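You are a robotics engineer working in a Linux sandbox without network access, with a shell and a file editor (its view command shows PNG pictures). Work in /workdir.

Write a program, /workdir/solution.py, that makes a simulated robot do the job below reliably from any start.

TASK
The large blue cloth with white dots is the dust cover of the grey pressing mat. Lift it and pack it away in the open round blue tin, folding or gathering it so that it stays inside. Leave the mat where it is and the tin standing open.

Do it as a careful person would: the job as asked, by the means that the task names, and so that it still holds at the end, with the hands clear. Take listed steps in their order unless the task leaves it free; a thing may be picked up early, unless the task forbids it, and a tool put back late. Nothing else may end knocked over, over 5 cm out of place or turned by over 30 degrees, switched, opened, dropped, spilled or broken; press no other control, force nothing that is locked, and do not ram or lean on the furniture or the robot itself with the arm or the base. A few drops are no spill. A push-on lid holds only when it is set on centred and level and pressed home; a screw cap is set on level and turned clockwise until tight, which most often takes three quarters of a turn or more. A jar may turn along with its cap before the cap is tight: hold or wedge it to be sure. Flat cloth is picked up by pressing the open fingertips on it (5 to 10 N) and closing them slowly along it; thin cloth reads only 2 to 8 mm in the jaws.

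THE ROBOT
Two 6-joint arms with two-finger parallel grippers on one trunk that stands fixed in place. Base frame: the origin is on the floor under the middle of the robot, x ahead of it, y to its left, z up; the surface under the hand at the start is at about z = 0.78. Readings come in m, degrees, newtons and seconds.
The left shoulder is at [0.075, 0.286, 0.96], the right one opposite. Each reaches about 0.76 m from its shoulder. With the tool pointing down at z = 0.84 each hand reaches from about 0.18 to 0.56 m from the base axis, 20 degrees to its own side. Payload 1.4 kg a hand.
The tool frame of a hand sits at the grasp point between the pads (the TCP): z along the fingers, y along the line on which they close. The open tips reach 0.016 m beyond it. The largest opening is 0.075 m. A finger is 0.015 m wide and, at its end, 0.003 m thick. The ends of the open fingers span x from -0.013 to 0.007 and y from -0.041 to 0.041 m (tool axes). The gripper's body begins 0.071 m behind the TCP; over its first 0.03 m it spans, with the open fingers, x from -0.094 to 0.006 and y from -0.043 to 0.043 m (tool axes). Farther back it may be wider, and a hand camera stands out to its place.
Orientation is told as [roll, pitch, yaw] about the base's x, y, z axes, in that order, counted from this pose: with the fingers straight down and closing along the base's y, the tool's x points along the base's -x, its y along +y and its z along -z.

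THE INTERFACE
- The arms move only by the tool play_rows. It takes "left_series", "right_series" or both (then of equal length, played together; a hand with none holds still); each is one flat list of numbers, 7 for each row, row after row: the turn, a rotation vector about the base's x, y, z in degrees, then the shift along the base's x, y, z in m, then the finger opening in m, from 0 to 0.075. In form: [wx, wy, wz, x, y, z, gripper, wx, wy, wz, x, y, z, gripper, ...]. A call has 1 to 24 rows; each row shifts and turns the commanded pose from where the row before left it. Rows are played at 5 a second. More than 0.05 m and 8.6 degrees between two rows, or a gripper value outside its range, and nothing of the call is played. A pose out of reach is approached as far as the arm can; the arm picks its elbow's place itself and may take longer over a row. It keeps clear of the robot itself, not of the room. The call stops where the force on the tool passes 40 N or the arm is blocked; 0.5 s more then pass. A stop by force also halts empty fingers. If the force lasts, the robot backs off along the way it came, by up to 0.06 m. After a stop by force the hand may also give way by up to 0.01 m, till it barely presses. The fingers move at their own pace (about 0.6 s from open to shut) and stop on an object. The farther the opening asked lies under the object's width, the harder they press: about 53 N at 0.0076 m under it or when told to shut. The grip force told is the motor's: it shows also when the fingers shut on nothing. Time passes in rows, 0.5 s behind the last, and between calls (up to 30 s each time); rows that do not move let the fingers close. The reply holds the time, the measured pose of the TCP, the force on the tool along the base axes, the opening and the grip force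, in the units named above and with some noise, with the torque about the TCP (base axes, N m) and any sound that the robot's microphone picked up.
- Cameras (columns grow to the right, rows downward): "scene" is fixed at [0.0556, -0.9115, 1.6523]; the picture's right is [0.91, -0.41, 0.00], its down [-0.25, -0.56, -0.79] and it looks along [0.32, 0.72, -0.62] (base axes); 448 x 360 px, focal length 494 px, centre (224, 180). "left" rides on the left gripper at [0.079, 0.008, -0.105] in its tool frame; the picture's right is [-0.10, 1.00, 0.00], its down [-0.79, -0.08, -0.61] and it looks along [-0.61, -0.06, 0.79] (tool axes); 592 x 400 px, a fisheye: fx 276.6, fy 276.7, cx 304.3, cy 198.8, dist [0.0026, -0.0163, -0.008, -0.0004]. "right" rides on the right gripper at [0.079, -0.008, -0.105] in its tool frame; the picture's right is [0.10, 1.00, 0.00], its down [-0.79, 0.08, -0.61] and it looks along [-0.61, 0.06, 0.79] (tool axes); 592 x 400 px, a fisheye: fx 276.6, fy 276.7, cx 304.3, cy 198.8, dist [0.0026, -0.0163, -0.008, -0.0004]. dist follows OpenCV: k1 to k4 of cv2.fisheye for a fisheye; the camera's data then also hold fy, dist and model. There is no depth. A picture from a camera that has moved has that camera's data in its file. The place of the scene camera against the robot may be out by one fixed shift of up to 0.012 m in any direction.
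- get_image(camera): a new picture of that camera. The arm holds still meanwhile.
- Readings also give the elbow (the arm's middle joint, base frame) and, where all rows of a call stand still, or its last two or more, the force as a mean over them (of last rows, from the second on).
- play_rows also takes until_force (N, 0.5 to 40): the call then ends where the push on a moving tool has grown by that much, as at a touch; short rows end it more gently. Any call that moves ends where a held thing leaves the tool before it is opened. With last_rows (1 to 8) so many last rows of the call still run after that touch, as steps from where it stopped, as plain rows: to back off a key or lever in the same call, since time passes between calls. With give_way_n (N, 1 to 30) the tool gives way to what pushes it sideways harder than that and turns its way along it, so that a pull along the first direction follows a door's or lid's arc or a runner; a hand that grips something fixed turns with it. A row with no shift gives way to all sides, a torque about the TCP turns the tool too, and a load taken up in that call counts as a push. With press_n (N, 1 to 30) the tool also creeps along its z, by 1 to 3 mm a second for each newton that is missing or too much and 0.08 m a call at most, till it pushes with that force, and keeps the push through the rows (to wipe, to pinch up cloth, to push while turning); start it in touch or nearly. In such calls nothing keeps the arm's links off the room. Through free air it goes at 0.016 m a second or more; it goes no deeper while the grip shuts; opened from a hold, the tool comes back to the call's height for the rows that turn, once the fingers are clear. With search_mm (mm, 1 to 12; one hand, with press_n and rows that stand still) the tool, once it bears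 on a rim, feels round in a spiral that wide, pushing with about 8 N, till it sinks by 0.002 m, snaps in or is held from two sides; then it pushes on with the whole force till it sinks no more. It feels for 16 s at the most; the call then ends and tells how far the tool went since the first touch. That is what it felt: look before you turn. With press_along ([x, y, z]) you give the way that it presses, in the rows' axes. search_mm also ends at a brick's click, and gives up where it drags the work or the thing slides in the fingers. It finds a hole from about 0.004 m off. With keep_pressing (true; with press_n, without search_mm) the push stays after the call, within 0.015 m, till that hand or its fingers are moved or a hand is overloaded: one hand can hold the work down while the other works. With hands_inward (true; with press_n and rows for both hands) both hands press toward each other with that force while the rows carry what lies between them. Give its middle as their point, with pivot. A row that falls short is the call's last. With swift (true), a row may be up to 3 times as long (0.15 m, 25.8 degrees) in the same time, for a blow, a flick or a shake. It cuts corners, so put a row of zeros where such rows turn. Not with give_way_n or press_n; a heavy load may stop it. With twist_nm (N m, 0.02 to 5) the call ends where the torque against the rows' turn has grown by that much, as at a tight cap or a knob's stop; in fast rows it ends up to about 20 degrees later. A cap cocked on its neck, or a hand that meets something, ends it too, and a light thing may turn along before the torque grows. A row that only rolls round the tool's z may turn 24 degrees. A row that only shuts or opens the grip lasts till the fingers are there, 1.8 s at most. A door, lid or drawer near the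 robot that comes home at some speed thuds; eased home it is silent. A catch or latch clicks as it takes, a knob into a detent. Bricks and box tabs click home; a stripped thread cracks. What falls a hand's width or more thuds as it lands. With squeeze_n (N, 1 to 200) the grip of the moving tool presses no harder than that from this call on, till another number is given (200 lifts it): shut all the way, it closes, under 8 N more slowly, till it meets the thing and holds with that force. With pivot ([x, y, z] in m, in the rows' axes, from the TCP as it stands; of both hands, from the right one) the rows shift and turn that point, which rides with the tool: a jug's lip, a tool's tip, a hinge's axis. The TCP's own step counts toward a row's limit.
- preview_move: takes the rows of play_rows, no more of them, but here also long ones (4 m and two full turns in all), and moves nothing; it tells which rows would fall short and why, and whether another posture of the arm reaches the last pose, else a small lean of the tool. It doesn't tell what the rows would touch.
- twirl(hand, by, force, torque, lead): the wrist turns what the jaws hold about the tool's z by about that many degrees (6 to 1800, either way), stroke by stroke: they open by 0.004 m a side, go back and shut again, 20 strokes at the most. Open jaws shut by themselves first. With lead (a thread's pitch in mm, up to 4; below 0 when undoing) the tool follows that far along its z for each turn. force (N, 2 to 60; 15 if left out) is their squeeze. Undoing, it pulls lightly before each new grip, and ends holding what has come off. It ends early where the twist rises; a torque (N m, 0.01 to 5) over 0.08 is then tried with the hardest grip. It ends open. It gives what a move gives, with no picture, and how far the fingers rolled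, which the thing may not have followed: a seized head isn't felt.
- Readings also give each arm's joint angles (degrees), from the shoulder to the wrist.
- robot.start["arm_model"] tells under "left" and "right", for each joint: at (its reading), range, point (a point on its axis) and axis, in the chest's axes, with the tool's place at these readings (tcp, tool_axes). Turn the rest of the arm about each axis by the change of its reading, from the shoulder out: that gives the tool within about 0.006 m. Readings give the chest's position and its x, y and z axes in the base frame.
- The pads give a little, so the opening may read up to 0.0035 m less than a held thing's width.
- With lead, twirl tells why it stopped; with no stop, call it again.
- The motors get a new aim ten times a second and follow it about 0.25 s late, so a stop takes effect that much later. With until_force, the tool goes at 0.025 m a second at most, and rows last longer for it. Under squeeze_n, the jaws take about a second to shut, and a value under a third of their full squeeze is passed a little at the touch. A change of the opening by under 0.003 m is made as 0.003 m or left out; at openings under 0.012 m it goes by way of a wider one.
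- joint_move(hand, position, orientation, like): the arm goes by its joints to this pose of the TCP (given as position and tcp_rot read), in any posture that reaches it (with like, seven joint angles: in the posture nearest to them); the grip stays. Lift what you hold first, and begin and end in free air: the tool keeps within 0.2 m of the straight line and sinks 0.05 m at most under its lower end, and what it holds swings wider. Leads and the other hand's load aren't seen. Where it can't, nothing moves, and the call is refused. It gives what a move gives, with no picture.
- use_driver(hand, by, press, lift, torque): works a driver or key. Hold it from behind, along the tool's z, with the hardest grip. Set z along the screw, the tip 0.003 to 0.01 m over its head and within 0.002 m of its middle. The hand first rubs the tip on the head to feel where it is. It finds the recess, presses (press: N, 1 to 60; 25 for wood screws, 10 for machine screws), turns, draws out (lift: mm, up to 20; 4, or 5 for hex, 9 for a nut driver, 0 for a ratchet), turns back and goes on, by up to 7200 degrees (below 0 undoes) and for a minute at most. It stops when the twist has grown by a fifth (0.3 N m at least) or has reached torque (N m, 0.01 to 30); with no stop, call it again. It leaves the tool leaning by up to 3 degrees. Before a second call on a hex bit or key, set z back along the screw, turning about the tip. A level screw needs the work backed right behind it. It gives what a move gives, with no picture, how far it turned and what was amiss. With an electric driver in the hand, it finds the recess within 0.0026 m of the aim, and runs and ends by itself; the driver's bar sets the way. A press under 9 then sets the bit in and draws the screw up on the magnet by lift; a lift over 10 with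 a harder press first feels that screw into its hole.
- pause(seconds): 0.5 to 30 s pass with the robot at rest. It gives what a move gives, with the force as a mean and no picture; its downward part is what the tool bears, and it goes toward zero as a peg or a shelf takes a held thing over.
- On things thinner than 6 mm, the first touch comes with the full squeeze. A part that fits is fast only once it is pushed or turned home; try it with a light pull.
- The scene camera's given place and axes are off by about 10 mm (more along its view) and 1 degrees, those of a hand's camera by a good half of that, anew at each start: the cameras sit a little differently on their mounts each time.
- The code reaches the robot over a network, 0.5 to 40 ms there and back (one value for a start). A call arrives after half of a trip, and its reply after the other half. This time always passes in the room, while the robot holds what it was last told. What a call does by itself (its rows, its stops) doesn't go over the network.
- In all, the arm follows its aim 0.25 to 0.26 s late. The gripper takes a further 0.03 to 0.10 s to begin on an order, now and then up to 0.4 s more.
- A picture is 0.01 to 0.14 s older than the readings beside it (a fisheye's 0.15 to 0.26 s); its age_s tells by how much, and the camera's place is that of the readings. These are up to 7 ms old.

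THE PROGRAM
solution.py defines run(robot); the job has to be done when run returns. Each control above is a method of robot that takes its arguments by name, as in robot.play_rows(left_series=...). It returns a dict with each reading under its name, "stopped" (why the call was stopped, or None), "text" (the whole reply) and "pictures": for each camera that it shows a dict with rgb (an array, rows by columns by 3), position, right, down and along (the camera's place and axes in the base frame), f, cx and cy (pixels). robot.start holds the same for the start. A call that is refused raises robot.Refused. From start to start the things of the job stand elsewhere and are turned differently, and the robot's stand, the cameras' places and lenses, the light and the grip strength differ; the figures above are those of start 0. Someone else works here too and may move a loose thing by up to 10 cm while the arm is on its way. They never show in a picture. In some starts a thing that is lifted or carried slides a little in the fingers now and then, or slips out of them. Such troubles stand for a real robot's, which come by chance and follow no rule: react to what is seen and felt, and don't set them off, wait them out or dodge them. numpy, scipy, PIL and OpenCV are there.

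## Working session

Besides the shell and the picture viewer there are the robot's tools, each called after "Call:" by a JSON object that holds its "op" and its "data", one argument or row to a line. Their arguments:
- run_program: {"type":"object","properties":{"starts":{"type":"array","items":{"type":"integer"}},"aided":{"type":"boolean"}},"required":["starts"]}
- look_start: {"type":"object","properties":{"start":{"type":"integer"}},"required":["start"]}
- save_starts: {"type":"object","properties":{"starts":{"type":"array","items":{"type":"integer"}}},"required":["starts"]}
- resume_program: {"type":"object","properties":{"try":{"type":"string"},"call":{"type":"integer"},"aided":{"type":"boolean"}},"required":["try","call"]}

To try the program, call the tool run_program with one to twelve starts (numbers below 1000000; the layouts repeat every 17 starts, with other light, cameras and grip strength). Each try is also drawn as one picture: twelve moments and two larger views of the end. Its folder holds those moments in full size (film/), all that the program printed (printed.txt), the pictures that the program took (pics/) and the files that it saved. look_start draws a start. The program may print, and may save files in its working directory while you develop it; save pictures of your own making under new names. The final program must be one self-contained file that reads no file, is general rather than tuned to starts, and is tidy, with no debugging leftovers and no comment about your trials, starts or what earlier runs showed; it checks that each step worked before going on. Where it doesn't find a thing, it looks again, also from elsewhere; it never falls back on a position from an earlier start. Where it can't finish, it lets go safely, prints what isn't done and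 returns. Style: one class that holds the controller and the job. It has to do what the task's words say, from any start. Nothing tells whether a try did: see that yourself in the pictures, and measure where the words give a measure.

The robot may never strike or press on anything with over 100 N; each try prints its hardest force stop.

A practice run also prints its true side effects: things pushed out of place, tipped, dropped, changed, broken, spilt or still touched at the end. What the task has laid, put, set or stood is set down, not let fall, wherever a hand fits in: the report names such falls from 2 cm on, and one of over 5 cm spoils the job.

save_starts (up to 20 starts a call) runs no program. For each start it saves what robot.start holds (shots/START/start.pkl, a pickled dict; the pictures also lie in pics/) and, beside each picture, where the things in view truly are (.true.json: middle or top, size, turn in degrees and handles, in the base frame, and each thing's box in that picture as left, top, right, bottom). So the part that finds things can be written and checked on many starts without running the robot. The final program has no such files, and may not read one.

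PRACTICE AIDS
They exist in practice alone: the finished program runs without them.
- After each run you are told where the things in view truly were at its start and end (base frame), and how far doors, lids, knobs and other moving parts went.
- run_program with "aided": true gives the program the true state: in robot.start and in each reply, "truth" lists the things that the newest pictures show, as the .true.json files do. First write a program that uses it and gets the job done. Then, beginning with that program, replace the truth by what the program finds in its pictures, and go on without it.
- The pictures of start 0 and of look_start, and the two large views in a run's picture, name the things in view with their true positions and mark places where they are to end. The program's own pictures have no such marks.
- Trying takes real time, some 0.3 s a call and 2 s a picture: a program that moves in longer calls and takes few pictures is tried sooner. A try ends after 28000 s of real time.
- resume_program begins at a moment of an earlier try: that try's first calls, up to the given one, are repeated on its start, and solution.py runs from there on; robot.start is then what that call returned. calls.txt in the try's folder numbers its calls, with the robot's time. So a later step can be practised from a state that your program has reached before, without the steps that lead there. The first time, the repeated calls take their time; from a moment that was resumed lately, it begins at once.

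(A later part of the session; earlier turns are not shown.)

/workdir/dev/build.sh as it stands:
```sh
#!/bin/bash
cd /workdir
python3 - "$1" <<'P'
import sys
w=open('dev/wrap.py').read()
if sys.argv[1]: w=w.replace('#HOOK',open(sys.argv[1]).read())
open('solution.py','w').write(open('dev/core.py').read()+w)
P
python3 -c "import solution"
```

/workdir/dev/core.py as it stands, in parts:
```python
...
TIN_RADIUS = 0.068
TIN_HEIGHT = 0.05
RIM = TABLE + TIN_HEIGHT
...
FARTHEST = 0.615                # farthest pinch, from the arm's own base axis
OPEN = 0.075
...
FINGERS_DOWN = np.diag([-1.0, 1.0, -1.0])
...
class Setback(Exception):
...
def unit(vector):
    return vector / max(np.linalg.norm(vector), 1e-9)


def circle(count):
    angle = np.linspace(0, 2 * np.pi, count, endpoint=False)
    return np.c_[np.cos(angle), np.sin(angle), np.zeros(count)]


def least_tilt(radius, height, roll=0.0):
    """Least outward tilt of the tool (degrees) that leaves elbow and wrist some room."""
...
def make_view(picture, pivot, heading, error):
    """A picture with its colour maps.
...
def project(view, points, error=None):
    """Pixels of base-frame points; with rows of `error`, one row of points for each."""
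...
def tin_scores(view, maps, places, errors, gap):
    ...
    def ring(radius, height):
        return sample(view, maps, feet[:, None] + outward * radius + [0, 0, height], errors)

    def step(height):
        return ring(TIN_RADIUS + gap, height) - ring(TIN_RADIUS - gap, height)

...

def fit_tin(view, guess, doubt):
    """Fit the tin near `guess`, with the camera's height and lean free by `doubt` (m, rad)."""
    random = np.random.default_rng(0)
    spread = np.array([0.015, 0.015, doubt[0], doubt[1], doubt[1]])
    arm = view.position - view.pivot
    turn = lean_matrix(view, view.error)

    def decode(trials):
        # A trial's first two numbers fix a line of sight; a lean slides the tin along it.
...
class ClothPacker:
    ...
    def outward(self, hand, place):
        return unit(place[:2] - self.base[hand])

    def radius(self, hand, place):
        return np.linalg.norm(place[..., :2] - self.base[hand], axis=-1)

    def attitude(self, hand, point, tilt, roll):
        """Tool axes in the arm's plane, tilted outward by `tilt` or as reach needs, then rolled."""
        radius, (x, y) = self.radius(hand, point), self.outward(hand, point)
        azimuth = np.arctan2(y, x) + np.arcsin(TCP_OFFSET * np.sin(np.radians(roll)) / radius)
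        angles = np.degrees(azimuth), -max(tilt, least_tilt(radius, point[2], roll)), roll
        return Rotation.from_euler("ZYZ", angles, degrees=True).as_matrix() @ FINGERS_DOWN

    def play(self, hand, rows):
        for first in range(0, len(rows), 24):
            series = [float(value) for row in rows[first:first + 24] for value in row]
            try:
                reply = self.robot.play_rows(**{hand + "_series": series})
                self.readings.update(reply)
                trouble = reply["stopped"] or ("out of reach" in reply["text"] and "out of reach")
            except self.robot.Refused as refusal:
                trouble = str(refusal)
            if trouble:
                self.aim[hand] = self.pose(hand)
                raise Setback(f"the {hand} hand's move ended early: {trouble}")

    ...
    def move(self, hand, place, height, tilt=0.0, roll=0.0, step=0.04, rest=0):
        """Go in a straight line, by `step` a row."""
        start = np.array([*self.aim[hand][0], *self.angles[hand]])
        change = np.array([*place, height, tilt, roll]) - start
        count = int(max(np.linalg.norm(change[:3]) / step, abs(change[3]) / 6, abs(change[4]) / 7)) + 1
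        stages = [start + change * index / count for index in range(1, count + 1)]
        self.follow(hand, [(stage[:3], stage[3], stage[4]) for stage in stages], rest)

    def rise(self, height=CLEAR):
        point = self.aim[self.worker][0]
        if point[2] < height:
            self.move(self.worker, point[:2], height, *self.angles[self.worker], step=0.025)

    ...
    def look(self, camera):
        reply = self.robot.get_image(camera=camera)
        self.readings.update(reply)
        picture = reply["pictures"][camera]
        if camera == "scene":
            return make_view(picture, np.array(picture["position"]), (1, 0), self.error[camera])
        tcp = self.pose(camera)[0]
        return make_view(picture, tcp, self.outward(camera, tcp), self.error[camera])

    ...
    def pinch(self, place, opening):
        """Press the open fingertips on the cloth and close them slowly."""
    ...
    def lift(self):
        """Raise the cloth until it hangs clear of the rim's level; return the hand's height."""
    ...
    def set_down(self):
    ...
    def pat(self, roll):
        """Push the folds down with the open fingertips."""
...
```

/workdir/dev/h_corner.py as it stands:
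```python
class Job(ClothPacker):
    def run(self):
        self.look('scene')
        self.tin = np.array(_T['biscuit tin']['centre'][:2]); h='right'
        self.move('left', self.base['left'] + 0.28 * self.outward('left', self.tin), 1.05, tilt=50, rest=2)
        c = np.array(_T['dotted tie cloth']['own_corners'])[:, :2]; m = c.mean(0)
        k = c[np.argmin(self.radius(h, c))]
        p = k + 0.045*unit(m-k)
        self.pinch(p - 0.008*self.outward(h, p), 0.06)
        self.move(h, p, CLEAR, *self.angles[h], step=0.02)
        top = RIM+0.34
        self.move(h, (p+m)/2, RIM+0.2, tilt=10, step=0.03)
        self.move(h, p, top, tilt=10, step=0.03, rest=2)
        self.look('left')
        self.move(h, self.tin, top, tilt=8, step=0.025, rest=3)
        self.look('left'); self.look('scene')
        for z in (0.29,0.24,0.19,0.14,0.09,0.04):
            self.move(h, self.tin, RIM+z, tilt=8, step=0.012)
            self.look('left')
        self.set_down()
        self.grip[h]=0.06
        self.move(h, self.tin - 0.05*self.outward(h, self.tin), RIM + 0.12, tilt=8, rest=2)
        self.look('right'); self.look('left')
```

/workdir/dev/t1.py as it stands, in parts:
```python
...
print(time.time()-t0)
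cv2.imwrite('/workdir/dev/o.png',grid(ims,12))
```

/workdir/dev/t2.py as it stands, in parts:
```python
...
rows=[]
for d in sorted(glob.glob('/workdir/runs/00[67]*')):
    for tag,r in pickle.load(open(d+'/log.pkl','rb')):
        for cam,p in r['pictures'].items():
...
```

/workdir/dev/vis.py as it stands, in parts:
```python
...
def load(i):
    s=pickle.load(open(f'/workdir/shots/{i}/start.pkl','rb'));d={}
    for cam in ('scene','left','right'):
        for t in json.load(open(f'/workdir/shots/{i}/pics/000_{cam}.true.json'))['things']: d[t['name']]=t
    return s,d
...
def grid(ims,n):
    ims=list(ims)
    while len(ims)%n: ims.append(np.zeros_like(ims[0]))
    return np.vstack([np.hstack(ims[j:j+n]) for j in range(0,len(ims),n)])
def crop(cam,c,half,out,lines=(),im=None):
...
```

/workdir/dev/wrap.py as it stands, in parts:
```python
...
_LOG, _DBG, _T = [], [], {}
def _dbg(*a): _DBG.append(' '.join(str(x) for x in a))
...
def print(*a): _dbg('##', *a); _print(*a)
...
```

```bash
cd /workdir && cat > dev/seq.py <<'P'
# usage: seq.py glob ncols size : tin-centred crops of every left/right picture
import sys,pickle,glob,cv2,numpy as np
sys.path.insert(0,'/workdir/dev')
from vis import *
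n,S=int(sys.argv[2]),int(sys.argv[3]);lo=int(sys.argv[4]) if len(sys.argv)>4 else 1
ims=[]
for d in sorted(sum((glob.glob('/workdir/runs/'+p) for p in sys.argv[1].split(',')),[])):
    row=[]
    for i,(tag,r) in enumerate(pickle.load(open(d+'/log.pkl','rb'))):
        if i<lo: continue
        for cam,p in r['pictures'].items():
            if cam=='scene' or 'pinch' in tag: continue
            t=np.array(r['truth']['biscuit tin']['centre'])
            o=crop(p,t+[0,0,0.09] if cam=='left' else t,95 if cam=='left' else 130,S)[::-1,::-1]
            o=(255*(o/255.)**0.7).astype(np.uint8).copy();cv2.putText(o,f"{d.split('start')[-1]}:{i}",(3,14),0,0.45,(0,0,255),1);row.append(o)
    while len(row)%n: row.append(np.zeros_like(row[0]))
    ims+=row
cv2.imwrite('/workdir/dev/o.png',grid(ims,n))
P
python3 dev/seq.py '009*' 5 220
```

```text
(no output)
```

View /workdir/dev/o.png

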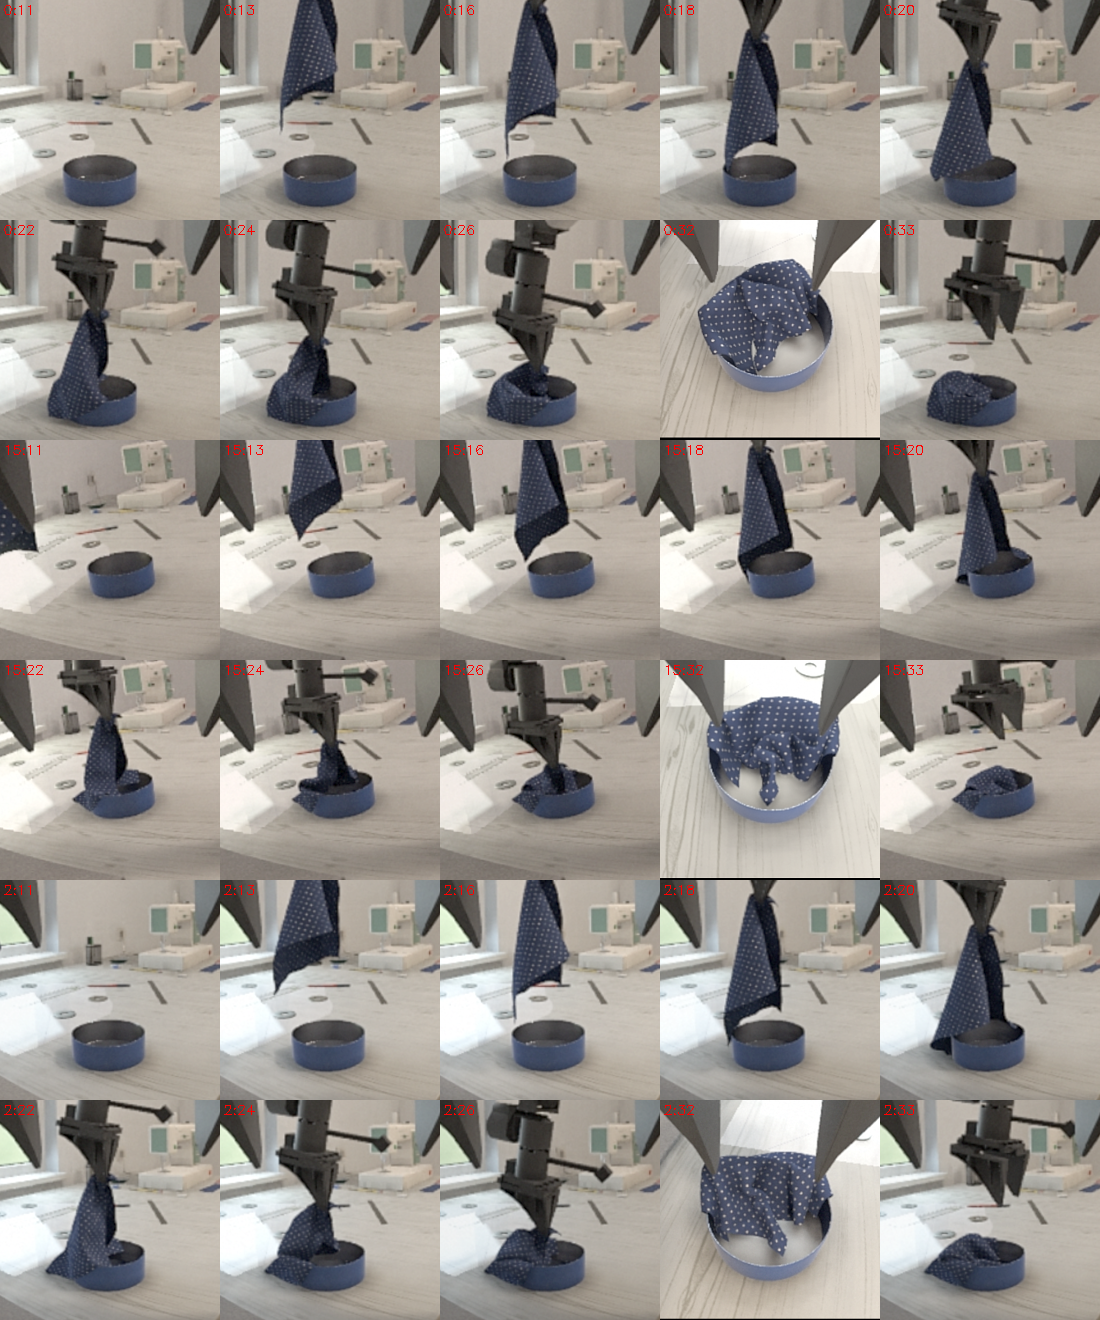

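```bash
cd /workdir && python3 - <<'P'
import sys,pickle,cv2,numpy as np
sys.path.insert(0,'dev')
from vis import *
from core import *
L=pickle.load(open('runs/009_start0/log.pkl','rb'))
print({k:np.round(v,1).tolist() for k,v in L[0][1]['arm_model']['right'].items() if k in('range','at')})
ims=[]
for i in (24,33):
    r=L[i][1];p=np.array(r['right_position']);R=Rotation.from_euler('xyz',r['right_tcp_rot'],degrees=True).as_matrix()@FINGERS_DOWN
    x,z=np.meshgrid(np.arange(-0.14,0.14,0.0005),np.arange(-0.16,0.08,0.0005))
    P=p+x[...,None]*R[:,0]+z[...,None]*R[:,2]
    import vis
    uv=vis.project(r['pictures']['left'],P).astype(np.float32)
    o=cv2.remap(r['pictures']['left']['rgb'][:,:,::-1].copy(),uv,None,cv2.INTER_CUBIC)
    o=(255*(o/255.)**0.6).astype(np.uint8).copy()
    for k in range(0,560,20):
        for j in range(0,480,20): cv2.circle(o,(k,j),1,(0,0,255),-1)
    cv2.circle(o,(280,320),4,(0,255,0),1)
    ims.append(o)
cv2.imwrite('dev/o.png',np.hstack(ims))
P
```

```text
{'at': [23.5, 3.0, 0.0, 92.2, 84.8, 90.2, 23.1], 'range': [[-148.0, 173.0], [-88.0, 118.0], [0.0, 0.0], [2.0, 175.0], [-88.0, 88.0], [2.0, 178.0], [-118.0, 118.0]]}
```

View /workdir/dev/o.png

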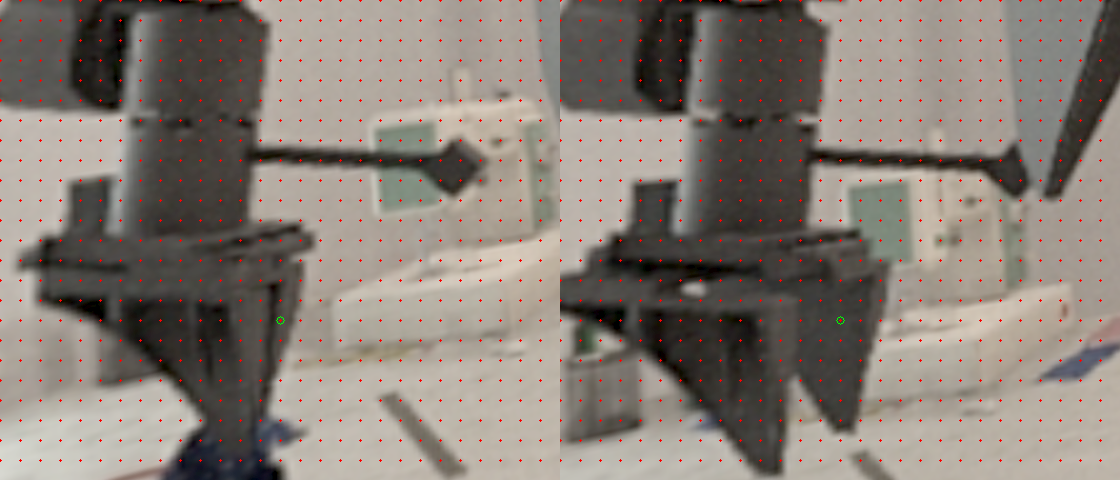

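```bash
cd /workdir && nproc && cat > dev/bench.py <<'P'
import sys,pickle,glob,os,numpy as np,importlib,time
sys.path.insert(0,'/workdir/dev')
os.environ['OMP_NUM_THREADS']='1'
from multiprocessing import Pool
import core,cv2
cv2.setNumThreads(1)
from core import *
def cases(pat,cam,ok):
    out=[]
    for d in sorted(sum((glob.glob('/workdir/runs/'+p) for p in pat.split(',')),[])):
        if not os.path.exists(d+'/log.pkl'): continue
        n=0
        for i,(tag,r) in enumerate(pickle.load(open(d+'/log.pkl','rb'))):
            if cam in r['pictures'] and 'biscuit tin' in r.get('truth',{}) and n<8:
                t=np.array(r['truth']['biscuit tin']['centre'][:2]);p=np.array(r[cam+'_position'])
                if ok(tag,p,t): out.append((f"{d.split('/')[-1]}:{i}",r['pictures'][cam],p,t,r[cam+'_tcp_rot']));n+=1
    return out
def one(c):
    name,pic,p,t,rot=c
    v=make_view(pic,p,unit(p[:2]-[0.06,-0.3]),np.zeros(5))
    g=t+np.random.default_rng(len(name)+int(name.split(':')[1])).normal(0,0.012,2)
    f=fit_tin(v,g,(0.01,0.06))
    return name,np.linalg.norm(np.array(pic['position'][:2])-t),rot[2],(f.place-t)*1000,f.error[2]*1000,np.degrees(f.error[3:]),f.score
if __name__=='__main__':
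    C=cases(sys.argv[1],'right',lambda tag,p,t:np.linalg.norm(p[:2]-t)<0.12 and 0.9<p[2]<0.99 and 'pinch' not in tag)
    t0=time.time()
    with Pool(4) as P: R=P.map(one,C)
    E=np.array([np.linalg.norm(r[3]) for r in R]);S=np.array([r[6] for r in R])
    print(len(R),'time',round(time.time()-t0),'err pct',np.percentile(E,[50,90,100]).round(1),'score pct',np.percentile(S,[0,10,50]).round(2))
    for r in R:
        if len(sys.argv)>2 or np.linalg.norm(r[3])>11 or r[6]<0.62 or abs(r[5]).max()>6.5: print(f"{r[0]:16s} d={r[1]:.3f} yaw={r[2]:4.0f} err={r[3].round()} dz={r[4]:.0f} lean={r[5].round(1)} s={r[6]:.2f}")
P
python3 dev/bench.py '007*,008*,009*'
```

```text
2
102 time 17 err pct [ 7.6 25.3 46.5] score pct [0.43 0.58 0.71]
007_start0:26    d=0.122 yaw=  -0 err=[-20.  -1.] dz=17 lean=[0.4 6. ] s=0.43
007_start0:28    d=0.121 yaw=  -0 err=[-23.  -4.] dz=-6 lean=[-0.3 10.7] s=0.60
007_start1:26    d=0.121 yaw=   0 err=[-24.  -9.] dz=-7 lean=[-1.8  6.3] s=0.64
007_start1:28    d=0.122 yaw=   0 err=[-25.  -1.] dz=-14 lean=[1.8 9.7] s=0.70
007_start10:7    d=0.105 yaw=  -6 err=[-25.   3.] dz=-4 lean=[0.7 9.3] s=0.51
007_start10:26   d=0.123 yaw=  -6 err=[-41.  15.] dz=9 lean=[4.5 8.3] s=0.64
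007_start12:26   d=0.121 yaw=  12 err=[-17.  -9.] dz=22 lean=[-4.8  6.9] s=0.51
007_start12:41   d=0.095 yaw=  11 err=[ 9. -7.] dz=3 lean=[-2.6 -2.9] s=0.75
007_start13:7    d=0.105 yaw= -15 err=[-3. -5.] dz=-5 lean=[-0.6  1.2] s=0.59
007_start13:26   d=0.121 yaw= -16 err=[-28.  -4.] dz=-8 lean=[-0.7  8.6] s=0.57
007_start13:28   d=0.121 yaw= -16 err=[-5. -8.] dz=-2 lean=[ 0.2 -0.3] s=0.61
007_start15:26   d=0.123 yaw=  -8 err=[-31.  19.] dz=16 lean=[ 7.3 10. ] s=0.54
007_start15:41   d=0.096 yaw=  -8 err=[  5. -10.] dz=7 lean=[-7.2  0.7] s=0.72
007_start15:52   d=0.086 yaw=  67 err=[-6. -4.] dz=-1 lean=[-5.7  6.8] s=0.84
007_start16:28   d=0.121 yaw=   8 err=[-17.  -1.] dz=-5 lean=[ 4.5 11.7] s=0.66
007_start4:26    d=0.121 yaw=   7 err=[-37.   4.] dz=2 lean=[ 4.9 10.2] s=0.69
007_start4:28    d=0.120 yaw=   7 err=[-24.  -8.] dz=-9 lean=[1.9 8.9] s=0.71
007_start5:7     d=0.102 yaw=  -2 err=[13.  2.] dz=-16 lean=[ 0.6 -2.2] s=0.60
007_start5:26    d=0.122 yaw=  -2 err=[-1.  2.] dz=-10 lean=[ 0.5 -1.2] s=0.58
007_start5:41    d=0.095 yaw=  -2 err=[ -4. -12.] dz=-13 lean=[-5.7  2.8] s=0.56
007_start5:47    d=0.086 yaw=  -2 err=[ -4. -11.] dz=-15 lean=[-4.3  2.8] s=0.60
007_start6:7     d=0.104 yaw=   6 err=[-23.  -9.] dz=1 lean=[-0.9 13.1] s=0.55
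007_start6:26    d=0.123 yaw=   7 err=[-8. -9.] dz=2 lean=[0.6 3.5] s=0.61
007_start6:28    d=0.121 yaw=   7 err=[-25.  -4.] dz=-4 lean=[3.5 9.3] s=0.62
007_start7:7     d=0.105 yaw=  -7 err=[-25.   4.] dz=4 lean=[-4.1 10.1] s=0.56
007_start7:26    d=0.131 yaw=  -7 err=[-31.   9.] dz=1 lean=[-1.5  9.3] s=0.68
007_start8:7     d=0.105 yaw=  -2 err=[ 0. -3.] dz=-2 lean=[-3.2  7. ] s=0.58
007_start8:26    d=0.120 yaw=  -2 err=[-11.  -8.] dz=-4 lean=[-5.3  8.1] s=0.58
007_start8:41    d=0.096 yaw=  -2 err=[12.  0.] dz=-0 lean=[-1.3  1.1] s=0.74
008_start0:6     d=0.122 yaw=  -0 err=[-25.  -2.] dz=-7 lean=[-0.9 10.5] s=0.62
008_start0:15    d=0.122 yaw=   0 err=[-25.  -4.] dz=-7 lean=[-1.7 10.4] s=0.60
008_start15:6    d=0.124 yaw=  -9 err=[-22.   0.] dz=-5 lean=[-1.8 12.5] s=0.64
008_start15:9    d=0.124 yaw=  -9 err=[-21.   1.] dz=-5 lean=[-1.4 11.9] s=0.62
008_start2:6     d=0.128 yaw=   6 err=[-32.  -3.] dz=-12 lean=[0.2 9. ] s=0.61
008_start2:16    d=0.128 yaw=   6 err=[-32.  -4.] dz=-12 lean=[-0.1  9. ] s=0.57
008_start5:7     d=0.115 yaw=  -2 err=[-20.   5.] dz=-21 lean=[1.6 8.8] s=0.60
008_start5:51    d=0.124 yaw= -62 err=[-11.  15.] dz=-25 lean=[7.9 5.3] s=0.62
009_start2:32    d=0.142 yaw=   6 err=[-46.  -2.] dz=3 lean=[-0.9 12.6] s=0.54
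```

```bash
cd /workdir && cp dev/core.py dev/core_v1.py && python3 - <<'P'
s=open('dev/core.py').read()
old=s[s.index("    def step(height):"):s.index("def fit_tin")]
new='''    def blueness(values):
        return np.clip(values[..., 1] / 0.4, 0, 1)

    facing = (view.position - feet) @ outward.T - TIN_RADIUS
    near, wall_shows = facing > 0.012, facing > 0.04
    past_rim, within_rim = ring(TIN_RADIUS + gap, TIN_HEIGHT), ring(TIN_RADIUS - gap, TIN_HEIGHT)
    outside = np.where(near[..., None], ring(TIN_RADIUS + gap, 0), past_rim)
    step = outside - np.where(near[..., None], ring(TIN_RADIUS - gap, 0), within_rim)
    outline = np.tanh(np.maximum(step[..., 0] - step[..., 1], 0) / 0.3) - 0.5 * blueness(outside) ** 2
    rim = np.tanh(np.linalg.norm(past_rim - within_rim, axis=-1) / 0.3) * blueness(past_rim)
    wall = blueness(ring(TIN_RADIUS, TIN_HEIGHT / 2))
    total = np.nan_to_num(outline, nan=0.2) + np.nan_to_num(rim) * near + np.nan_to_num(wall) * wall_shows
    return total.sum(axis=1) / (len(outward) + near.sum(axis=1) + wall_shows.sum(axis=1))


'''
open('dev/core.py','w').write(s.replace(old,new))
P
sed -i 's/Pool(4)/Pool(2)/; s/r\[6\]<0.62/r[6]<0.5/' dev/bench.py; python3 dev/bench.py '007*,008*,009*'
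```

```text
102 time 22 err pct [ 8.3 25.6 61.1] score pct [0.31 0.51 0.66]
007_start0:26    d=0.122 yaw=  -0 err=[ -3. -18.] dz=29 lean=[-5.7 -1.2] s=0.49
007_start0:41    d=0.096 yaw=  -0 err=[-16.  -3.] dz=-4 lean=[-2.1  8.9] s=0.73
007_start1:26    d=0.121 yaw=   0 err=[-42.   2.] dz=21 lean=[-0.  6.] s=0.39
007_start1:41    d=0.098 yaw=   0 err=[-18.  -1.] dz=-8 lean=[1.3 7.3] s=0.57
007_start1:47    d=0.088 yaw=   0 err=[ -8. -10.] dz=-10 lean=[-3.1  4.5] s=0.67
007_start10:7    d=0.105 yaw=  -6 err=[-25.   3.] dz=-4 lean=[0.4 9.2] s=0.50
007_start10:26   d=0.123 yaw=  -6 err=[-41.  13.] dz=11 lean=[4.  7.7] s=0.52
007_start10:41   d=0.099 yaw=  -6 err=[-19.  -1.] dz=-3 lean=[-2.   6.7] s=0.59
007_start12:26   d=0.121 yaw=  12 err=[-1.  1.] dz=22 lean=[-2.2 -0. ] s=0.41
007_start12:41   d=0.095 yaw=  11 err=[-14.  -8.] dz=0 lean=[-1.2  8.7] s=0.57
007_start12:47   d=0.089 yaw=  11 err=[-7. -9.] dz=-3 lean=[-2.4  6.8] s=0.62
007_start13:7    d=0.105 yaw= -15 err=[-25.   3.] dz=-5 lean=[ 0.5 12.6] s=0.53
007_start13:26   d=0.121 yaw= -16 err=[-41.  12.] dz=32 lean=[5.1 3.5] s=0.31
007_start13:41   d=0.096 yaw= -15 err=[-17.  -1.] dz=-8 lean=[-1.3  8.7] s=0.71
007_start13:52   d=0.084 yaw=  61 err=[ -1. -11.] dz=-4 lean=[-1.3  0.8] s=0.77
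007_start15:26   d=0.123 yaw=  -8 err=[-43.  19.] dz=27 lean=[ 4.8 13.9] s=0.44
007_start15:41   d=0.096 yaw=  -8 err=[16. -8.] dz=3 lean=[-5.3 -0.3] s=0.63
007_start15:47   d=0.089 yaw=  -8 err=[-8. -6.] dz=-1 lean=[-5.1  9. ] s=0.73
007_start15:52   d=0.086 yaw=  67 err=[-7. -4.] dz=-1 lean=[-5.6  7.5] s=0.79
007_start16:41   d=0.096 yaw=   7 err=[19.  3.] dz=3 lean=[ 0.6 -2.8] s=0.69
007_start16:47   d=0.089 yaw=   7 err=[-8. -3.] dz=-4 lean=[-0.8 10.6] s=0.76
007_start16:52   d=0.083 yaw=  83 err=[ 4. -3.] dz=-2 lean=[-7.   2.8] s=0.83
007_start4:26    d=0.121 yaw=   7 err=[-42.   2.] dz=3 lean=[ 4.  12.4] s=0.52
007_start4:41    d=0.095 yaw=   6 err=[-14.  -7.] dz=-3 lean=[-1.4  6.6] s=0.64
007_start5:7     d=0.102 yaw=  -2 err=[-22.  -1.] dz=-18 lean=[-1.3 13.2] s=0.47
007_start5:26    d=0.122 yaw=  -2 err=[-2.  2.] dz=-8 lean=[ 0.5 -1.2] s=0.45
007_start5:41    d=0.095 yaw=  -2 err=[15.  1.] dz=-15 lean=[ 0.3 -4.1] s=0.54
007_start5:47    d=0.086 yaw=  -2 err=[ -7. -18.] dz=-12 lean=[-7.6  3. ] s=0.58
007_start6:7     d=0.104 yaw=   6 err=[-23.  -9.] dz=1 lean=[-0.9 13.1] s=0.54
007_start6:26    d=0.123 yaw=   7 err=[-44.   9.] dz=1 lean=[ 9.  15.5] s=0.53
007_start6:28    d=0.121 yaw=   7 err=[ -4. -12.] dz=0 lean=[-1.   0.8] s=0.62
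007_start6:41    d=0.097 yaw=   6 err=[-16.  -7.] dz=-1 lean=[-0.4 10. ] s=0.72
007_start7:7     d=0.105 yaw=  -7 err=[-25.   4.] dz=4 lean=[-4. 10.] s=0.55
007_start7:26    d=0.131 yaw=  -7 err=[-5.  5.] dz=18 lean=[-3.8 -3.3] s=0.48
007_start7:41    d=0.099 yaw=  -7 err=[21.  5.] dz=1 lean=[-1.  -6.8] s=0.66
007_start7:47    d=0.098 yaw=  -7 err=[-19.   9.] dz=5 lean=[-0.8  7.4] s=0.73
007_start8:26    d=0.120 yaw=  -2 err=[12.  9.] dz=2 lean=[2.6 0.2] s=0.51
007_start8:41    d=0.096 yaw=  -2 err=[20.  0.] dz=2 lean=[-1.1 -2.6] s=0.66
007_start8:47    d=0.087 yaw=  -2 err=[-7. -0.] dz=-6 lean=[-2.4  9.9] s=0.68
007_start8:52    d=0.083 yaw=  74 err=[ 2. -3.] dz=-8 lean=[-7.7  3.7] s=0.80
008_start2:53    d=0.109 yaw=  87 err=[ -8. -29.] dz=-12 lean=[-10.7   1.1] s=0.58
008_start5:7     d=0.115 yaw=  -2 err=[-35.   2.] dz=-23 lean=[ 0.  15.3] s=0.57
008_start5:49    d=0.110 yaw=  62 err=[-15. -26.] dz=-26 lean=[-11.8   5. ] s=0.67
008_start5:51    d=0.124 yaw= -62 err=[ 16. -59.] dz=-24 lean=[-10.4  -0.1] s=0.56
009_start0:32    d=0.140 yaw=  -0 err=[-7. 12.] dz=9 lean=[4.8 1.6] s=0.57
009_start2:32    d=0.142 yaw=   6 err=[-14.  -2.] dz=16 lean=[-0.7  0.1] s=0.49
```

```bash
cd /workdir && python3 - <<'P'
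import sys,pickle,glob,numpy as np
sys.path.insert(0,'dev')
from core import *
np.set_printoptions(precision=0,suppress=True,linewidth=200)
for d in sorted(glob.glob('runs/00[678]*')):
    L=pickle.load(open(d+'/log.pkl','rb'))
    for i,(tag,r) in enumerate(L):
        if 'truth' not in r or 'biscuit tin' not in r['truth'] or 'left' not in r['pictures']: continue
        t=np.array(r['truth']['biscuit tin']['centre'][:2]);p=np.array(r['right_position'])
        if np.linalg.norm(p[:2]-t)<0.08 and p[2]>1.0 and 0.001<r['right_opening']<0.01:
            o=unit(t-[0.06,-0.3]);M=np.array([[o[0],o[1],0],[-o[1],o[0],0],[0,0,1]])
            c=r['truth']['dotted tie cloth']
            print(d[5:],i,'tilt',round(-r['right_tcp_rot'][1]),'com',(np.array(c['centre'])-p)@M.T*1000,*[(np.array(k)-p)@M.T*1000 for k in c['own_corners']]);break
P
```

```text
006_start14 22 tilt 20 com [ -0.   4. -67.] [ -21.   58. -152.] [ -56.  -26. -135.] [  21.  -44. -143.] [  15.   45. -143.]
006_start2 22 tilt 20 com [  1.   7. -81.] [   1.   56. -152.] [ -78.   14. -130.] [  -1.  -13. -186.] [  45.   61. -157.]
006_start3 22 tilt 20 com [ -4.   2. -69.] [ -52.  -17. -158.] [ -54.   18. -134.] [  15.   20. -152.] [  54.   19. -153.]
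006_start9 22 tilt 24 com [  1.  -2. -91.] [   4.   -7. -200.] [ -38.  -27. -142.] [  -4.  -43. -152.] [  40.   57. -182.]
007_start0 21 tilt 20 com [  4.  -1. -67.] [ -41.    2. -169.] [ -36.   21. -135.] [   2.  -42. -147.] [  37.   55. -137.]
007_start1 21 tilt 20 com [  2.   3. -93.] [  14.   29. -170.] [ -32.   17. -180.] [   0.  -34. -186.] [  40.   53. -152.]
007_start10 21 tilt 20 com [ -4.   2. -71.] [ -22.   54. -151.] [ -45.  -41. -140.] [  13.   31. -152.] [  64.   17. -150.]
007_start12 21 tilt 23 com [ -3.   8. -75.] [ -39.   17. -164.] [ -53.   41. -128.] [  -3.  -27. -162.] [  10.   59. -157.]
007_start13 21 tilt 19 com [ -0.   3. -77.] [ -14.   52. -164.] [ -61.  -25. -146.] [  34.   25. -157.] [  65.   12. -156.]
007_start15 21 tilt 20 com [ -1.   1. -75.] [ -44.   23. -172.] [ -34.  -24. -129.] [  28.    8. -156.] [  66.   -6. -161.]
007_start16 21 tilt 19 com [  1.   4. -75.] [ -17.   32. -177.] [ -40.  -13. -129.] [  -2.  -10. -149.] [  17.   57. -156.]
007_start4 21 tilt 23 com [  2.   6. -68.] [ -12.   69. -156.] [ -22.  -23. -127.] [   8.  -28. -150.] [  42.   55. -148.]
007_start5 21 tilt 20 com [  6.   6. -66.] [   6.   21. -165.] [ -78.  -20. -139.] [  46.  -32. -140.] [   8.   52. -129.]
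007_start6 21 tilt 23 com [ -0.   1. -78.] [ -40.   32. -180.] [ -16.  -39. -134.] [  29.   21. -150.] [  53.    4. -167.]
007_start7 21 tilt 26 com [  9.   2. -85.] [  20.   15. -159.] [ -22.  -39. -179.] [  15.  -23. -177.] [  21.   72. -125.]
007_start8 21 tilt 20 com [  6.   5. -78.] [   0.   53. -176.] [ -12.  -25. -137.] [   9.  -29. -151.] [  22.   57. -157.]
008_start15 22 tilt 15 com [ 10.   5. -81.] [  -8.   21. -162.] [-64. -12. -89.] [ -12.  -23. -173.] [  42.   63. -187.]
008_start2 32 tilt 16 com [ -7.  -2. -72.] [ -37.   11. -150.] [ -68.   -3. -125.] [  -8.  -27. -173.] [   4.   33. -153.]
008_start5 23 tilt 14 com [ -0.  -6. -70.] [ -38.   25. -164.] [ -20.  -67. -146.] [   5.  -23. -145.] [  55.   16. -138.]
```

```bash
cd /workdir && python3 - <<'P'
s=open('dev/core.py').read()
def rep(a,b,new):
    global s
    i=s.index(a);j=s.index(b,i);s=s[:i]+new+s[j:]
rep("    def attitude(","    def play(",'''    def attitude(self, hand, point, tilt, roll):
        """Tool axes: facing outward, rolled, tilted ahead, and tilted outward as reach needs."""
        x, y = self.outward(hand, point)
        needed = least_tilt(self.radius(hand, point), point[2], roll) - tilt * np.cos(np.radians(roll))
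        arm = Rotation.from_euler("ZY", [np.degrees(np.arctan2(y, x)), -max(needed, 0)], degrees=True)
        return (arm * Rotation.from_euler("ZY", [roll, -tilt], degrees=True)).as_matrix() @ FINGERS_DOWN

''')
open('dev/core.py','w').write(s)
P
cat > dev/h_data.py <<'P'
class Job(ClothPacker):
    def views(self, rolls):
        h='right'
        for roll in rolls:
            ahead = Rotation.from_euler("z", roll, degrees=True).apply([*self.outward(h, self.tin), 0])[:2]
            self.rise()
            self.move(h, self.tin - 0.04*ahead, RIM+0.1, tilt=20, roll=roll, rest=2)
            self.look(h); _dbg('joints', self.readings['right_joint angles'])
    def run(self):
        self.look('scene')
        self.tin = np.array(_T['biscuit tin']['centre'][:2]); h='right'
        self.move('left', self.base['left'] + 0.28 * self.outward('left', self.tin), 1.05, tilt=50, rest=2)
        self.views((0,70,-70))
        self.look('left')
        m = np.array(_T['dotted tie cloth']['centre'][:2])
        self.move(h, self.base[h]+(self.radius(h,m)-0.2)*self.outward(h,m), 1.01, tilt=24, rest=2); self.look(h)
        self.pinch(self.base[h]+min(self.radius(h,m)-0.012,FARTHEST)*self.outward(h,m), OPEN)
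        top=self.lift()
        a=np.random.default_rng(int(self.tin[0]*1e4)).uniform(0,6.28)
        off=0.035*np.array([np.cos(a),np.sin(a)]); _dbg('off',off)
        self.move(h, self.tin+off, top, tilt=8, step=0.025, rest=3)
        self.move(h, self.tin+off, RIM+0.1, tilt=8, step=0.012); self.look('left')
        self.move(h, self.tin+off, RIM+0.04, tilt=8, step=0.012)
        self.set_down()
        self.grip[h]=OPEN
        self.views((0,70,-70))
        self.look('left')
P
bash dev/build.sh dev/h_data.py
```

```text
(no output)
```

Call:
{"op": "run_program", "data": {
  "starts": [1,3,4,5,6,7,8,9,10,12,13,16],
  "aided": true
}}

```text
start 1: the program ran to its end; ended at 54 s after 34 calls; force stops 0; side effects: none; picture: runs/010_start1/film.png
truly, at the start (base frame, m): dotted tie cloth middle [0.574, 0.027, 0.793], its own corners [[0.425, 0.144, 0.793], [0.429, -0.079, 0.793], [0.709, -0.078, 0.793], [0.705, 0.144, 0.796]], 100% lying open; biscuit tin middle [0.457, -0.3, 0.805], turned 66.0 degrees; paper ball middle [0.325, 0.34, 0.792], turned -38.0 degrees; pressing mat middle [0.59, 0.03, 0.786], turned -90.0 degrees; paper ball middle [0.396, 0.412, 0.789], turned -83.0 degrees
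truly, at the end (base frame, m): dotted tie cloth middle [0.467, -0.315, 0.803], its own corners [[0.508, -0.34, 0.794], [0.411, -0.31, 0.798], [0.447, -0.367, 0.796], [0.514, -0.27, 0.781]], 26% lying open; biscuit tin middle [0.457, -0.3, 0.805], turned 66.0 degrees; pressing mat middle [0.59, 0.03, 0.786], turned -90.0 degrees; steel washer middle [0.719, -0.44, 0.782], turned 120.0 degrees; paper ball middle [0.325, 0.34, 0.792], turned -38.0 degrees; paper ball middle [0.396, 0.412, 0.789], turned -83.0 degrees
truly, parts that move: iron heat dial turns from 0 (shut) to 270 (open) degrees: 0 at the start, 0 to 0 on the way, 0 at the end

start 3: the program ran to its end; ended at 60 s after 34 calls; force stops 0; side effects: none; picture: runs/010_start3/film.png
truly, at the start (base frame, m): dotted tie cloth middle [0.574, 0.027, 0.793], its own corners [[0.425, 0.144, 0.793], [0.429, -0.079, 0.793], [0.709, -0.078, 0.793], [0.705, 0.144, 0.796]], 100% lying open; biscuit tin middle [0.446, -0.392, 0.805], turned -86.0 degrees; paper ball middle [0.325, 0.34, 0.792], turned -38.0 degrees; paper ball middle [0.396, 0.412, 0.789], turned -83.0 degrees
truly, at the end (base frame, m): dotted tie cloth middle [0.447, -0.377, 0.808], its own corners [[0.391, -0.291, 0.839], [0.433, -0.403, 0.79], [0.483, -0.368, 0.785], [0.531, -0.384, 0.781]], 23% lying open; biscuit tin middle [0.446, -0.392, 0.805], turned -86.0 degrees; steel washer middle [0.719, -0.44, 0.782], turned 120.0 degrees; paper ball middle [0.325, 0.34, 0.792], turned -38.0 degrees; steel washer middle [0.739, -0.606, 0.782], turned 50.0 degrees; pressing mat middle [0.59, 0.03, 0.786], turned -90.0 degrees
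truly, parts that move: iron heat dial turns from 0 (shut) to 270 (open) degrees: 0 at the start, 0 to 0 on the way, 0 at the end

start 4: the program ran to its end; ended at 58 s after 34 calls; force stops 0; side effects: none; picture: runs/010_start4/film.png
truly, at the start (base frame, m): dotted tie cloth middle [0.574, 0.027, 0.793], its own corners [[0.425, 0.144, 0.793], [0.429, -0.079, 0.793], [0.709, -0.078, 0.793], [0.705, 0.144, 0.796]], 100% lying open; biscuit tin middle [0.509, -0.251, 0.805], turned -9.0 degrees; paper ball middle [0.325, 0.34, 0.792], turned -38.0 degrees; pressing mat middle [0.59, 0.03, 0.786], turned -90.0 degrees; paper ball middle [0.396, 0.412, 0.789], turned -83.0 degrees
truly, at the end (base frame, m): dotted tie cloth middle [0.514, -0.262, 0.804], its own corners [[0.468, -0.289, 0.796], [0.472, -0.252, 0.795], [0.553, -0.29, 0.786], [0.594, -0.222, 0.782]], 22% lying open; biscuit tin middle [0.509, -0.251, 0.805], turned -9.0 degrees; pressing mat middle [0.59, 0.03, 0.786], turned -90.0 degrees; steel washer middle [0.719, -0.44, 0.782], turned 120.0 degrees; paper ball middle [0.325, 0.34, 0.792], turned -38.0 degrees; paper ball middle [0.396, 0.412, 0.789], turned -83.0 degrees
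truly, parts that move: iron heat dial turns from 0 (shut) to 270 (open) degrees: 0 at the start, 0 to 0 on the way, 0 at the end

start 5: the program ran to its end; ended at 55 s after 34 calls; force stops 0; side effects: none; picture: runs/010_start5/film.png
truly, at the start (base frame, m): dotted tie cloth middle [0.524, 0.027, 0.793], its own corners [[0.375, 0.144, 0.793], [0.379, -0.079, 0.793], [0.659, -0.078, 0.793], [0.655, 0.144, 0.796]], 100% lying open; biscuit tin middle [0.428, -0.312, 0.805], turned 103.0 degrees; paper ball middle [0.275, 0.34, 0.792], turned -38.0 degrees; paper ball middle [0.346, 0.412, 0.789], turned -83.0 degrees; pressing mat middle [0.54, 0.03, 0.786], turned -90.0 degrees; iron heat dial middle [0.695, 0.32, 0.865], turned to 0.0 degrees (shut 0.0, open 270.0); iron middle [0.68, 0.32, 0.862], turned 0.0 degrees; silicone iron rest middle [0.68, 0.32, 0.783], turned -90.0 degrees
truly, at the end (base frame, m): dotted tie cloth middle [0.442, -0.316, 0.806], its own corners [[0.381, -0.305, 0.788], [0.473, -0.348, 0.787], [0.459, -0.367, 0.79], [0.492, -0.28, 0.78]], 23% lying open; biscuit tin middle [0.428, -0.312, 0.805], turned 103.0 degrees; steel washer middle [0.669, -0.44, 0.782], turned 120.0 degrees; pressing mat middle [0.54, 0.03, 0.786], turned -90.0 degrees; paper ball middle [0.275, 0.34, 0.792], turned -38.0 degrees; paper ball middle [0.346, 0.412, 0.789], turned -83.0 degrees
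truly, parts that move: iron heat dial turns from 0 (shut) to 270 (open) degrees: 0 at the start, 0 to 0 on the way, 0 at the end

start 6: the program ran to its end; ended at 52 s after 34 calls; force stops 0; side effects: none; picture: runs/010_start6/film.png
truly, at the start (base frame, m): dotted tie cloth middle [0.574, 0.027, 0.793], its own corners [[0.425, 0.144, 0.793], [0.429, -0.079, 0.793], [0.709, -0.078, 0.793], [0.705, 0.144, 0.796]], 100% lying open; biscuit tin middle [0.516, -0.251, 0.805], turned 55.0 degrees; paper ball middle [0.325, 0.34, 0.792], turned -38.0 degrees; pressing mat middle [0.59, 0.03, 0.786], turned -90.0 degrees; paper ball middle [0.396, 0.412, 0.789], turned -83.0 degrees
truly, at the end (base frame, m): dotted tie cloth middle [0.503, -0.229, 0.811], its own corners [[0.454, -0.199, 0.781], [0.482, -0.305, 0.794], [0.467, -0.236, 0.786], [0.592, -0.207, 0.782]], 25% lying open; biscuit tin middle [0.516, -0.251, 0.805], turned 55.0 degrees; pressing mat middle [0.59, 0.03, 0.786], turned -90.0 degrees; steel washer middle [0.719, -0.44, 0.782], turned 120.0 degrees
truly, parts that move: iron heat dial turns from 0 (shut) to 270 (open) degrees: 0 at the start, 0 to 0 on the way, 0 at the end

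start 7: the program ran to its end; ended at 59 s after 34 calls; force stops 0; side effects: none; picture: runs/010_start7/film.png
truly, at the start (base frame, m): dotted tie cloth middle [0.574, 0.027, 0.793], its own corners [[0.425, 0.144, 0.793], [0.429, -0.079, 0.793], [0.709, -0.078, 0.793], [0.705, 0.144, 0.796]], 100% lying open; biscuit tin middle [0.539, -0.36, 0.805], turned 79.0 degrees; paper ball middle [0.325, 0.34, 0.792], turned -38.0 degrees; paper ball middle [0.396, 0.412, 0.789], turned -83.0 degrees; pressing mat middle [0.59, 0.03, 0.786], turned -90.0 degrees
truly, at the end (base frame, m): dotted tie cloth middle [0.545, -0.365, 0.804], its own corners [[0.511, -0.328, 0.785], [0.51, -0.372, 0.784], [0.528, -0.422, 0.794], [0.591, -0.319, 0.781]], 24% lying open; biscuit tin middle [0.539, -0.36, 0.805], turned 79.0 degrees; steel washer middle [0.719, -0.44, 0.782], turned 120.0 degrees; pressing mat middle [0.59, 0.03, 0.786], turned -90.0 degrees; steel washer middle [0.739, -0.606, 0.782], turned 50.0 degrees; paper pattern middle [0.887, -0.423, 0.78], its own corners [[0.972, -0.742, 0.786], [1.144, -0.183, 0.78], [0.62, -0.194, 0.78], [0.824, -0.754, 0.78]], 100% lying open
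truly, parts that move: iron heat dial turns from 0 (shut) to 270 (open) degrees: 0 at the start, 0 to 0 on the way, 0 at the end

start 8: the program ran to its end; ended at 61 s after 36 calls; force stops 0; side effects: none; picture: runs/010_start8/film.png
truly, at the start (base frame, m): dotted tie cloth middle [0.574, 0.027, 0.793], its own corners [[0.425, 0.144, 0.793], [0.429, -0.079, 0.793], [0.709, -0.078, 0.793], [0.705, 0.144, 0.796]], 100% lying open; biscuit tin middle [0.441, -0.316, 0.805], turned 0.0 degrees; paper ball middle [0.325, 0.34, 0.792], turned -38.0 degrees; pressing mat middle [0.59, 0.03, 0.786], turned -90.0 degrees; paper ball middle [0.396, 0.412, 0.789], turned -83.0 degrees
truly, at the end (base frame, m): dotted tie cloth middle [0.435, -0.335, 0.807], its own corners [[0.411, -0.261, 0.793], [0.409, -0.37, 0.789], [0.408, -0.338, 0.785], [0.525, -0.353, 0.782]], 19% lying open; biscuit tin middle [0.441, -0.316, 0.805], turned 0.0 degrees; steel washer middle [0.719, -0.44, 0.782], turned 120.0 degrees; pressing mat middle [0.59, 0.03, 0.786], turned -90.0 degrees; paper ball middle [0.325, 0.34, 0.792], turned -38.0 degrees
truly, parts that move: iron heat dial turns from 0 (shut) to 270 (open) degrees: 0 at the start, 0 to 0 on the way, 0 at the end

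start 9: the program ran to its end; ended at 58 s after 34 calls; force stops 0; side effects: none; picture: runs/010_start9/film.png
truly, at the start (base frame, m): dotted tie cloth middle [0.575, 0.077, 0.793], its own corners [[0.425, 0.194, 0.793], [0.429, -0.029, 0.793], [0.709, -0.028, 0.793], [0.706, 0.194, 0.796]], 100% lying open; biscuit tin middle [0.499, -0.192, 0.805], turned -105.0 degrees; paper ball middle [0.325, 0.39, 0.792], turned -38.0 degrees; pressing mat middle [0.59, 0.08, 0.786], turned -90.0 degrees
truly, at the end (base frame, m): dotted tie cloth middle [0.512, -0.204, 0.802], its own corners [[0.519, -0.172, 0.784], [0.471, -0.241, 0.785], [0.523, -0.25, 0.784], [0.559, -0.154, 0.781]], 23% lying open; biscuit tin middle [0.499, -0.192, 0.805], turned -105.0 degrees; pressing mat middle [0.59, 0.08, 0.786], turned -90.0 degrees; steel washer middle [0.719, -0.39, 0.782], turned 120.0 degrees; paper ball middle [0.325, 0.39, 0.792], turned -38.0 degrees
truly, parts that move: iron heat dial turns from 0 (shut) to 270 (open) degrees: 0 at the start, 0 to 0 on the way, 0 at the end

start 10: the program ran to its end; ended at 65 s after 34 calls; force stops 0; side effects: none; picture: runs/010_start10/film.png
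truly, at the start (base frame, m): dotted tie cloth middle [0.525, 0.077, 0.793], its own corners [[0.375, 0.194, 0.793], [0.379, -0.029, 0.793], [0.659, -0.028, 0.793], [0.656, 0.194, 0.796]], 100% lying open; biscuit tin middle [0.429, -0.336, 0.805], turned -163.0 degrees; paper ball middle [0.275, 0.39, 0.792], turned -38.0 degrees; paper ball middle [0.346, 0.462, 0.789], turned -83.0 degrees; pressing mat middle [0.54, 0.08, 0.786], turned -90.0 degrees; iron heat dial middle [0.695, 0.37, 0.865], turned to 0.0 degrees (shut 0.0, open 270.0); iron middle [0.68, 0.37, 0.862], turned 0.0 degrees; silicone iron rest middle [0.68, 0.37, 0.783], turned -90.0 degrees
truly, at the end (base frame, m): dotted tie cloth middle [0.416, -0.328, 0.804], its own corners [[0.404, -0.23, 0.781], [0.378, -0.338, 0.785], [0.46, -0.34, 0.785], [0.458, -0.28, 0.784]], 25% lying open; biscuit tin middle [0.429, -0.336, 0.805], turned -163.0 degrees; steel washer middle [0.669, -0.39, 0.782], turned 120.0 degrees; steel washer middle [0.689, -0.556, 0.782], turned 50.0 degrees; pressing mat middle [0.54, 0.08, 0.786], turned -90.0 degrees
truly, parts that move: iron heat dial turns from 0 (shut) to 270 (open) degrees: 0 at the start, 0 to 0 on the way, 0 at the end

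start 12: the program ran to its end; ended at 63 s after 34 calls; force stops 0; side effects: none; picture: runs/010_start12/film.png
truly, at the start (base frame, m): dotted tie cloth middle [0.575, 0.077, 0.793], its own corners [[0.425, 0.194, 0.793], [0.429, -0.029, 0.793], [0.709, -0.028, 0.793], [0.706, 0.194, 0.796]], 100% lying open; biscuit tin middle [0.51, -0.213, 0.805], turned 158.0 degrees; paper ball middle [0.325, 0.39, 0.792], turned -38.0 degrees; pressing mat middle [0.59, 0.08, 0.786], turned -90.0 degrees
truly, at the end (base frame, m): dotted tie cloth middle [0.502, -0.233, 0.813], its own corners [[0.452, -0.218, 0.794], [0.493, -0.277, 0.781], [0.474, -0.264, 0.802], [0.571, -0.227, 0.785]], 21% lying open; biscuit tin middle [0.51, -0.213, 0.805], turned 158.0 degrees; pressing mat middle [0.59, 0.08, 0.786], turned -90.0 degrees; steel washer middle [0.719, -0.39, 0.782], turned 120.0 degrees; paper ball middle [0.325, 0.39, 0.792], turned -38.0 degrees
truly, parts that move: iron heat dial turns from 0 (shut) to 270 (open) degrees: 0 at the start, 0 to 0 on the way, 0 at the end

start 13: the program ran to its end; ended at 61 s after 34 calls; force stops 0; side effects: none; picture: runs/010_start13/film.png
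truly, at the start (base frame, m): dotted tie cloth middle [0.574, -0.023, 0.793], its own corners [[0.425, 0.094, 0.793], [0.429, -0.129, 0.793], [0.709, -0.128, 0.793], [0.705, 0.094, 0.796]], 100% lying open; biscuit tin middle [0.426, -0.399, 0.805], turned 15.0 degrees; paper ball middle [0.325, 0.29, 0.792], turned -38.0 degrees; paper ball middle [0.395, 0.362, 0.789], turned -83.0 degrees
truly, at the end (base frame, m): dotted tie cloth middle [0.403, -0.42, 0.81], its own corners [[0.44, -0.339, 0.789], [0.382, -0.466, 0.785], [0.447, -0.459, 0.785], [0.435, -0.39, 0.79]], 21% lying open; biscuit tin middle [0.426, -0.399, 0.805], turned 15.0 degrees; steel washer middle [0.719, -0.49, 0.782], turned 120.0 degrees; paper ball middle [0.325, 0.29, 0.792], turned -38.0 degrees; pressing mat middle [0.59, -0.02, 0.786], turned -90.0 degrees; paper ball middle [0.395, 0.362, 0.789], turned -83.0 degrees
truly, parts that move: iron heat dial turns from 0 (shut) to 270 (open) degrees: 0 at the start, 0 to 0 on the way, 0 at the end

start 16: the program ran to its end; ended at 63 s after 34 calls; force stops 0; side effects: none; picture: runs/010_start16/film.png
truly, at the start (base frame, m): dotted tie cloth middle [0.575, 0.077, 0.793], its own corners [[0.425, 0.194, 0.793], [0.429, -0.029, 0.793], [0.709, -0.028, 0.793], [0.706, 0.194, 0.796]], 100% lying open; biscuit tin middle [0.455, -0.251, 0.805], turned -80.0 degrees; pressing mat middle [0.59, 0.08, 0.786], turned -90.0 degrees; paper ball middle [0.325, 0.39, 0.792], turned -38.0 degrees
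truly, at the end (base frame, m): dotted tie cloth middle [0.438, -0.259, 0.803], its own corners [[0.392, -0.253, 0.79], [0.389, -0.297, 0.78], [0.462, -0.275, 0.784], [0.47, -0.243, 0.784]], 20% lying open; biscuit tin middle [0.455, -0.251, 0.805], turned -80.0 degrees; steel washer middle [0.719, -0.39, 0.782], turned 120.0 degrees; pressing mat middle [0.59, 0.08, 0.786], turned -90.0 degrees; paper ball middle [0.325, 0.39, 0.792], turned -38.0 degrees
truly, parts that move: iron heat dial turns from 0 (shut) to 270 (open) degrees: 0 at the start, 0 to 0 on the way, 0 at the end
```

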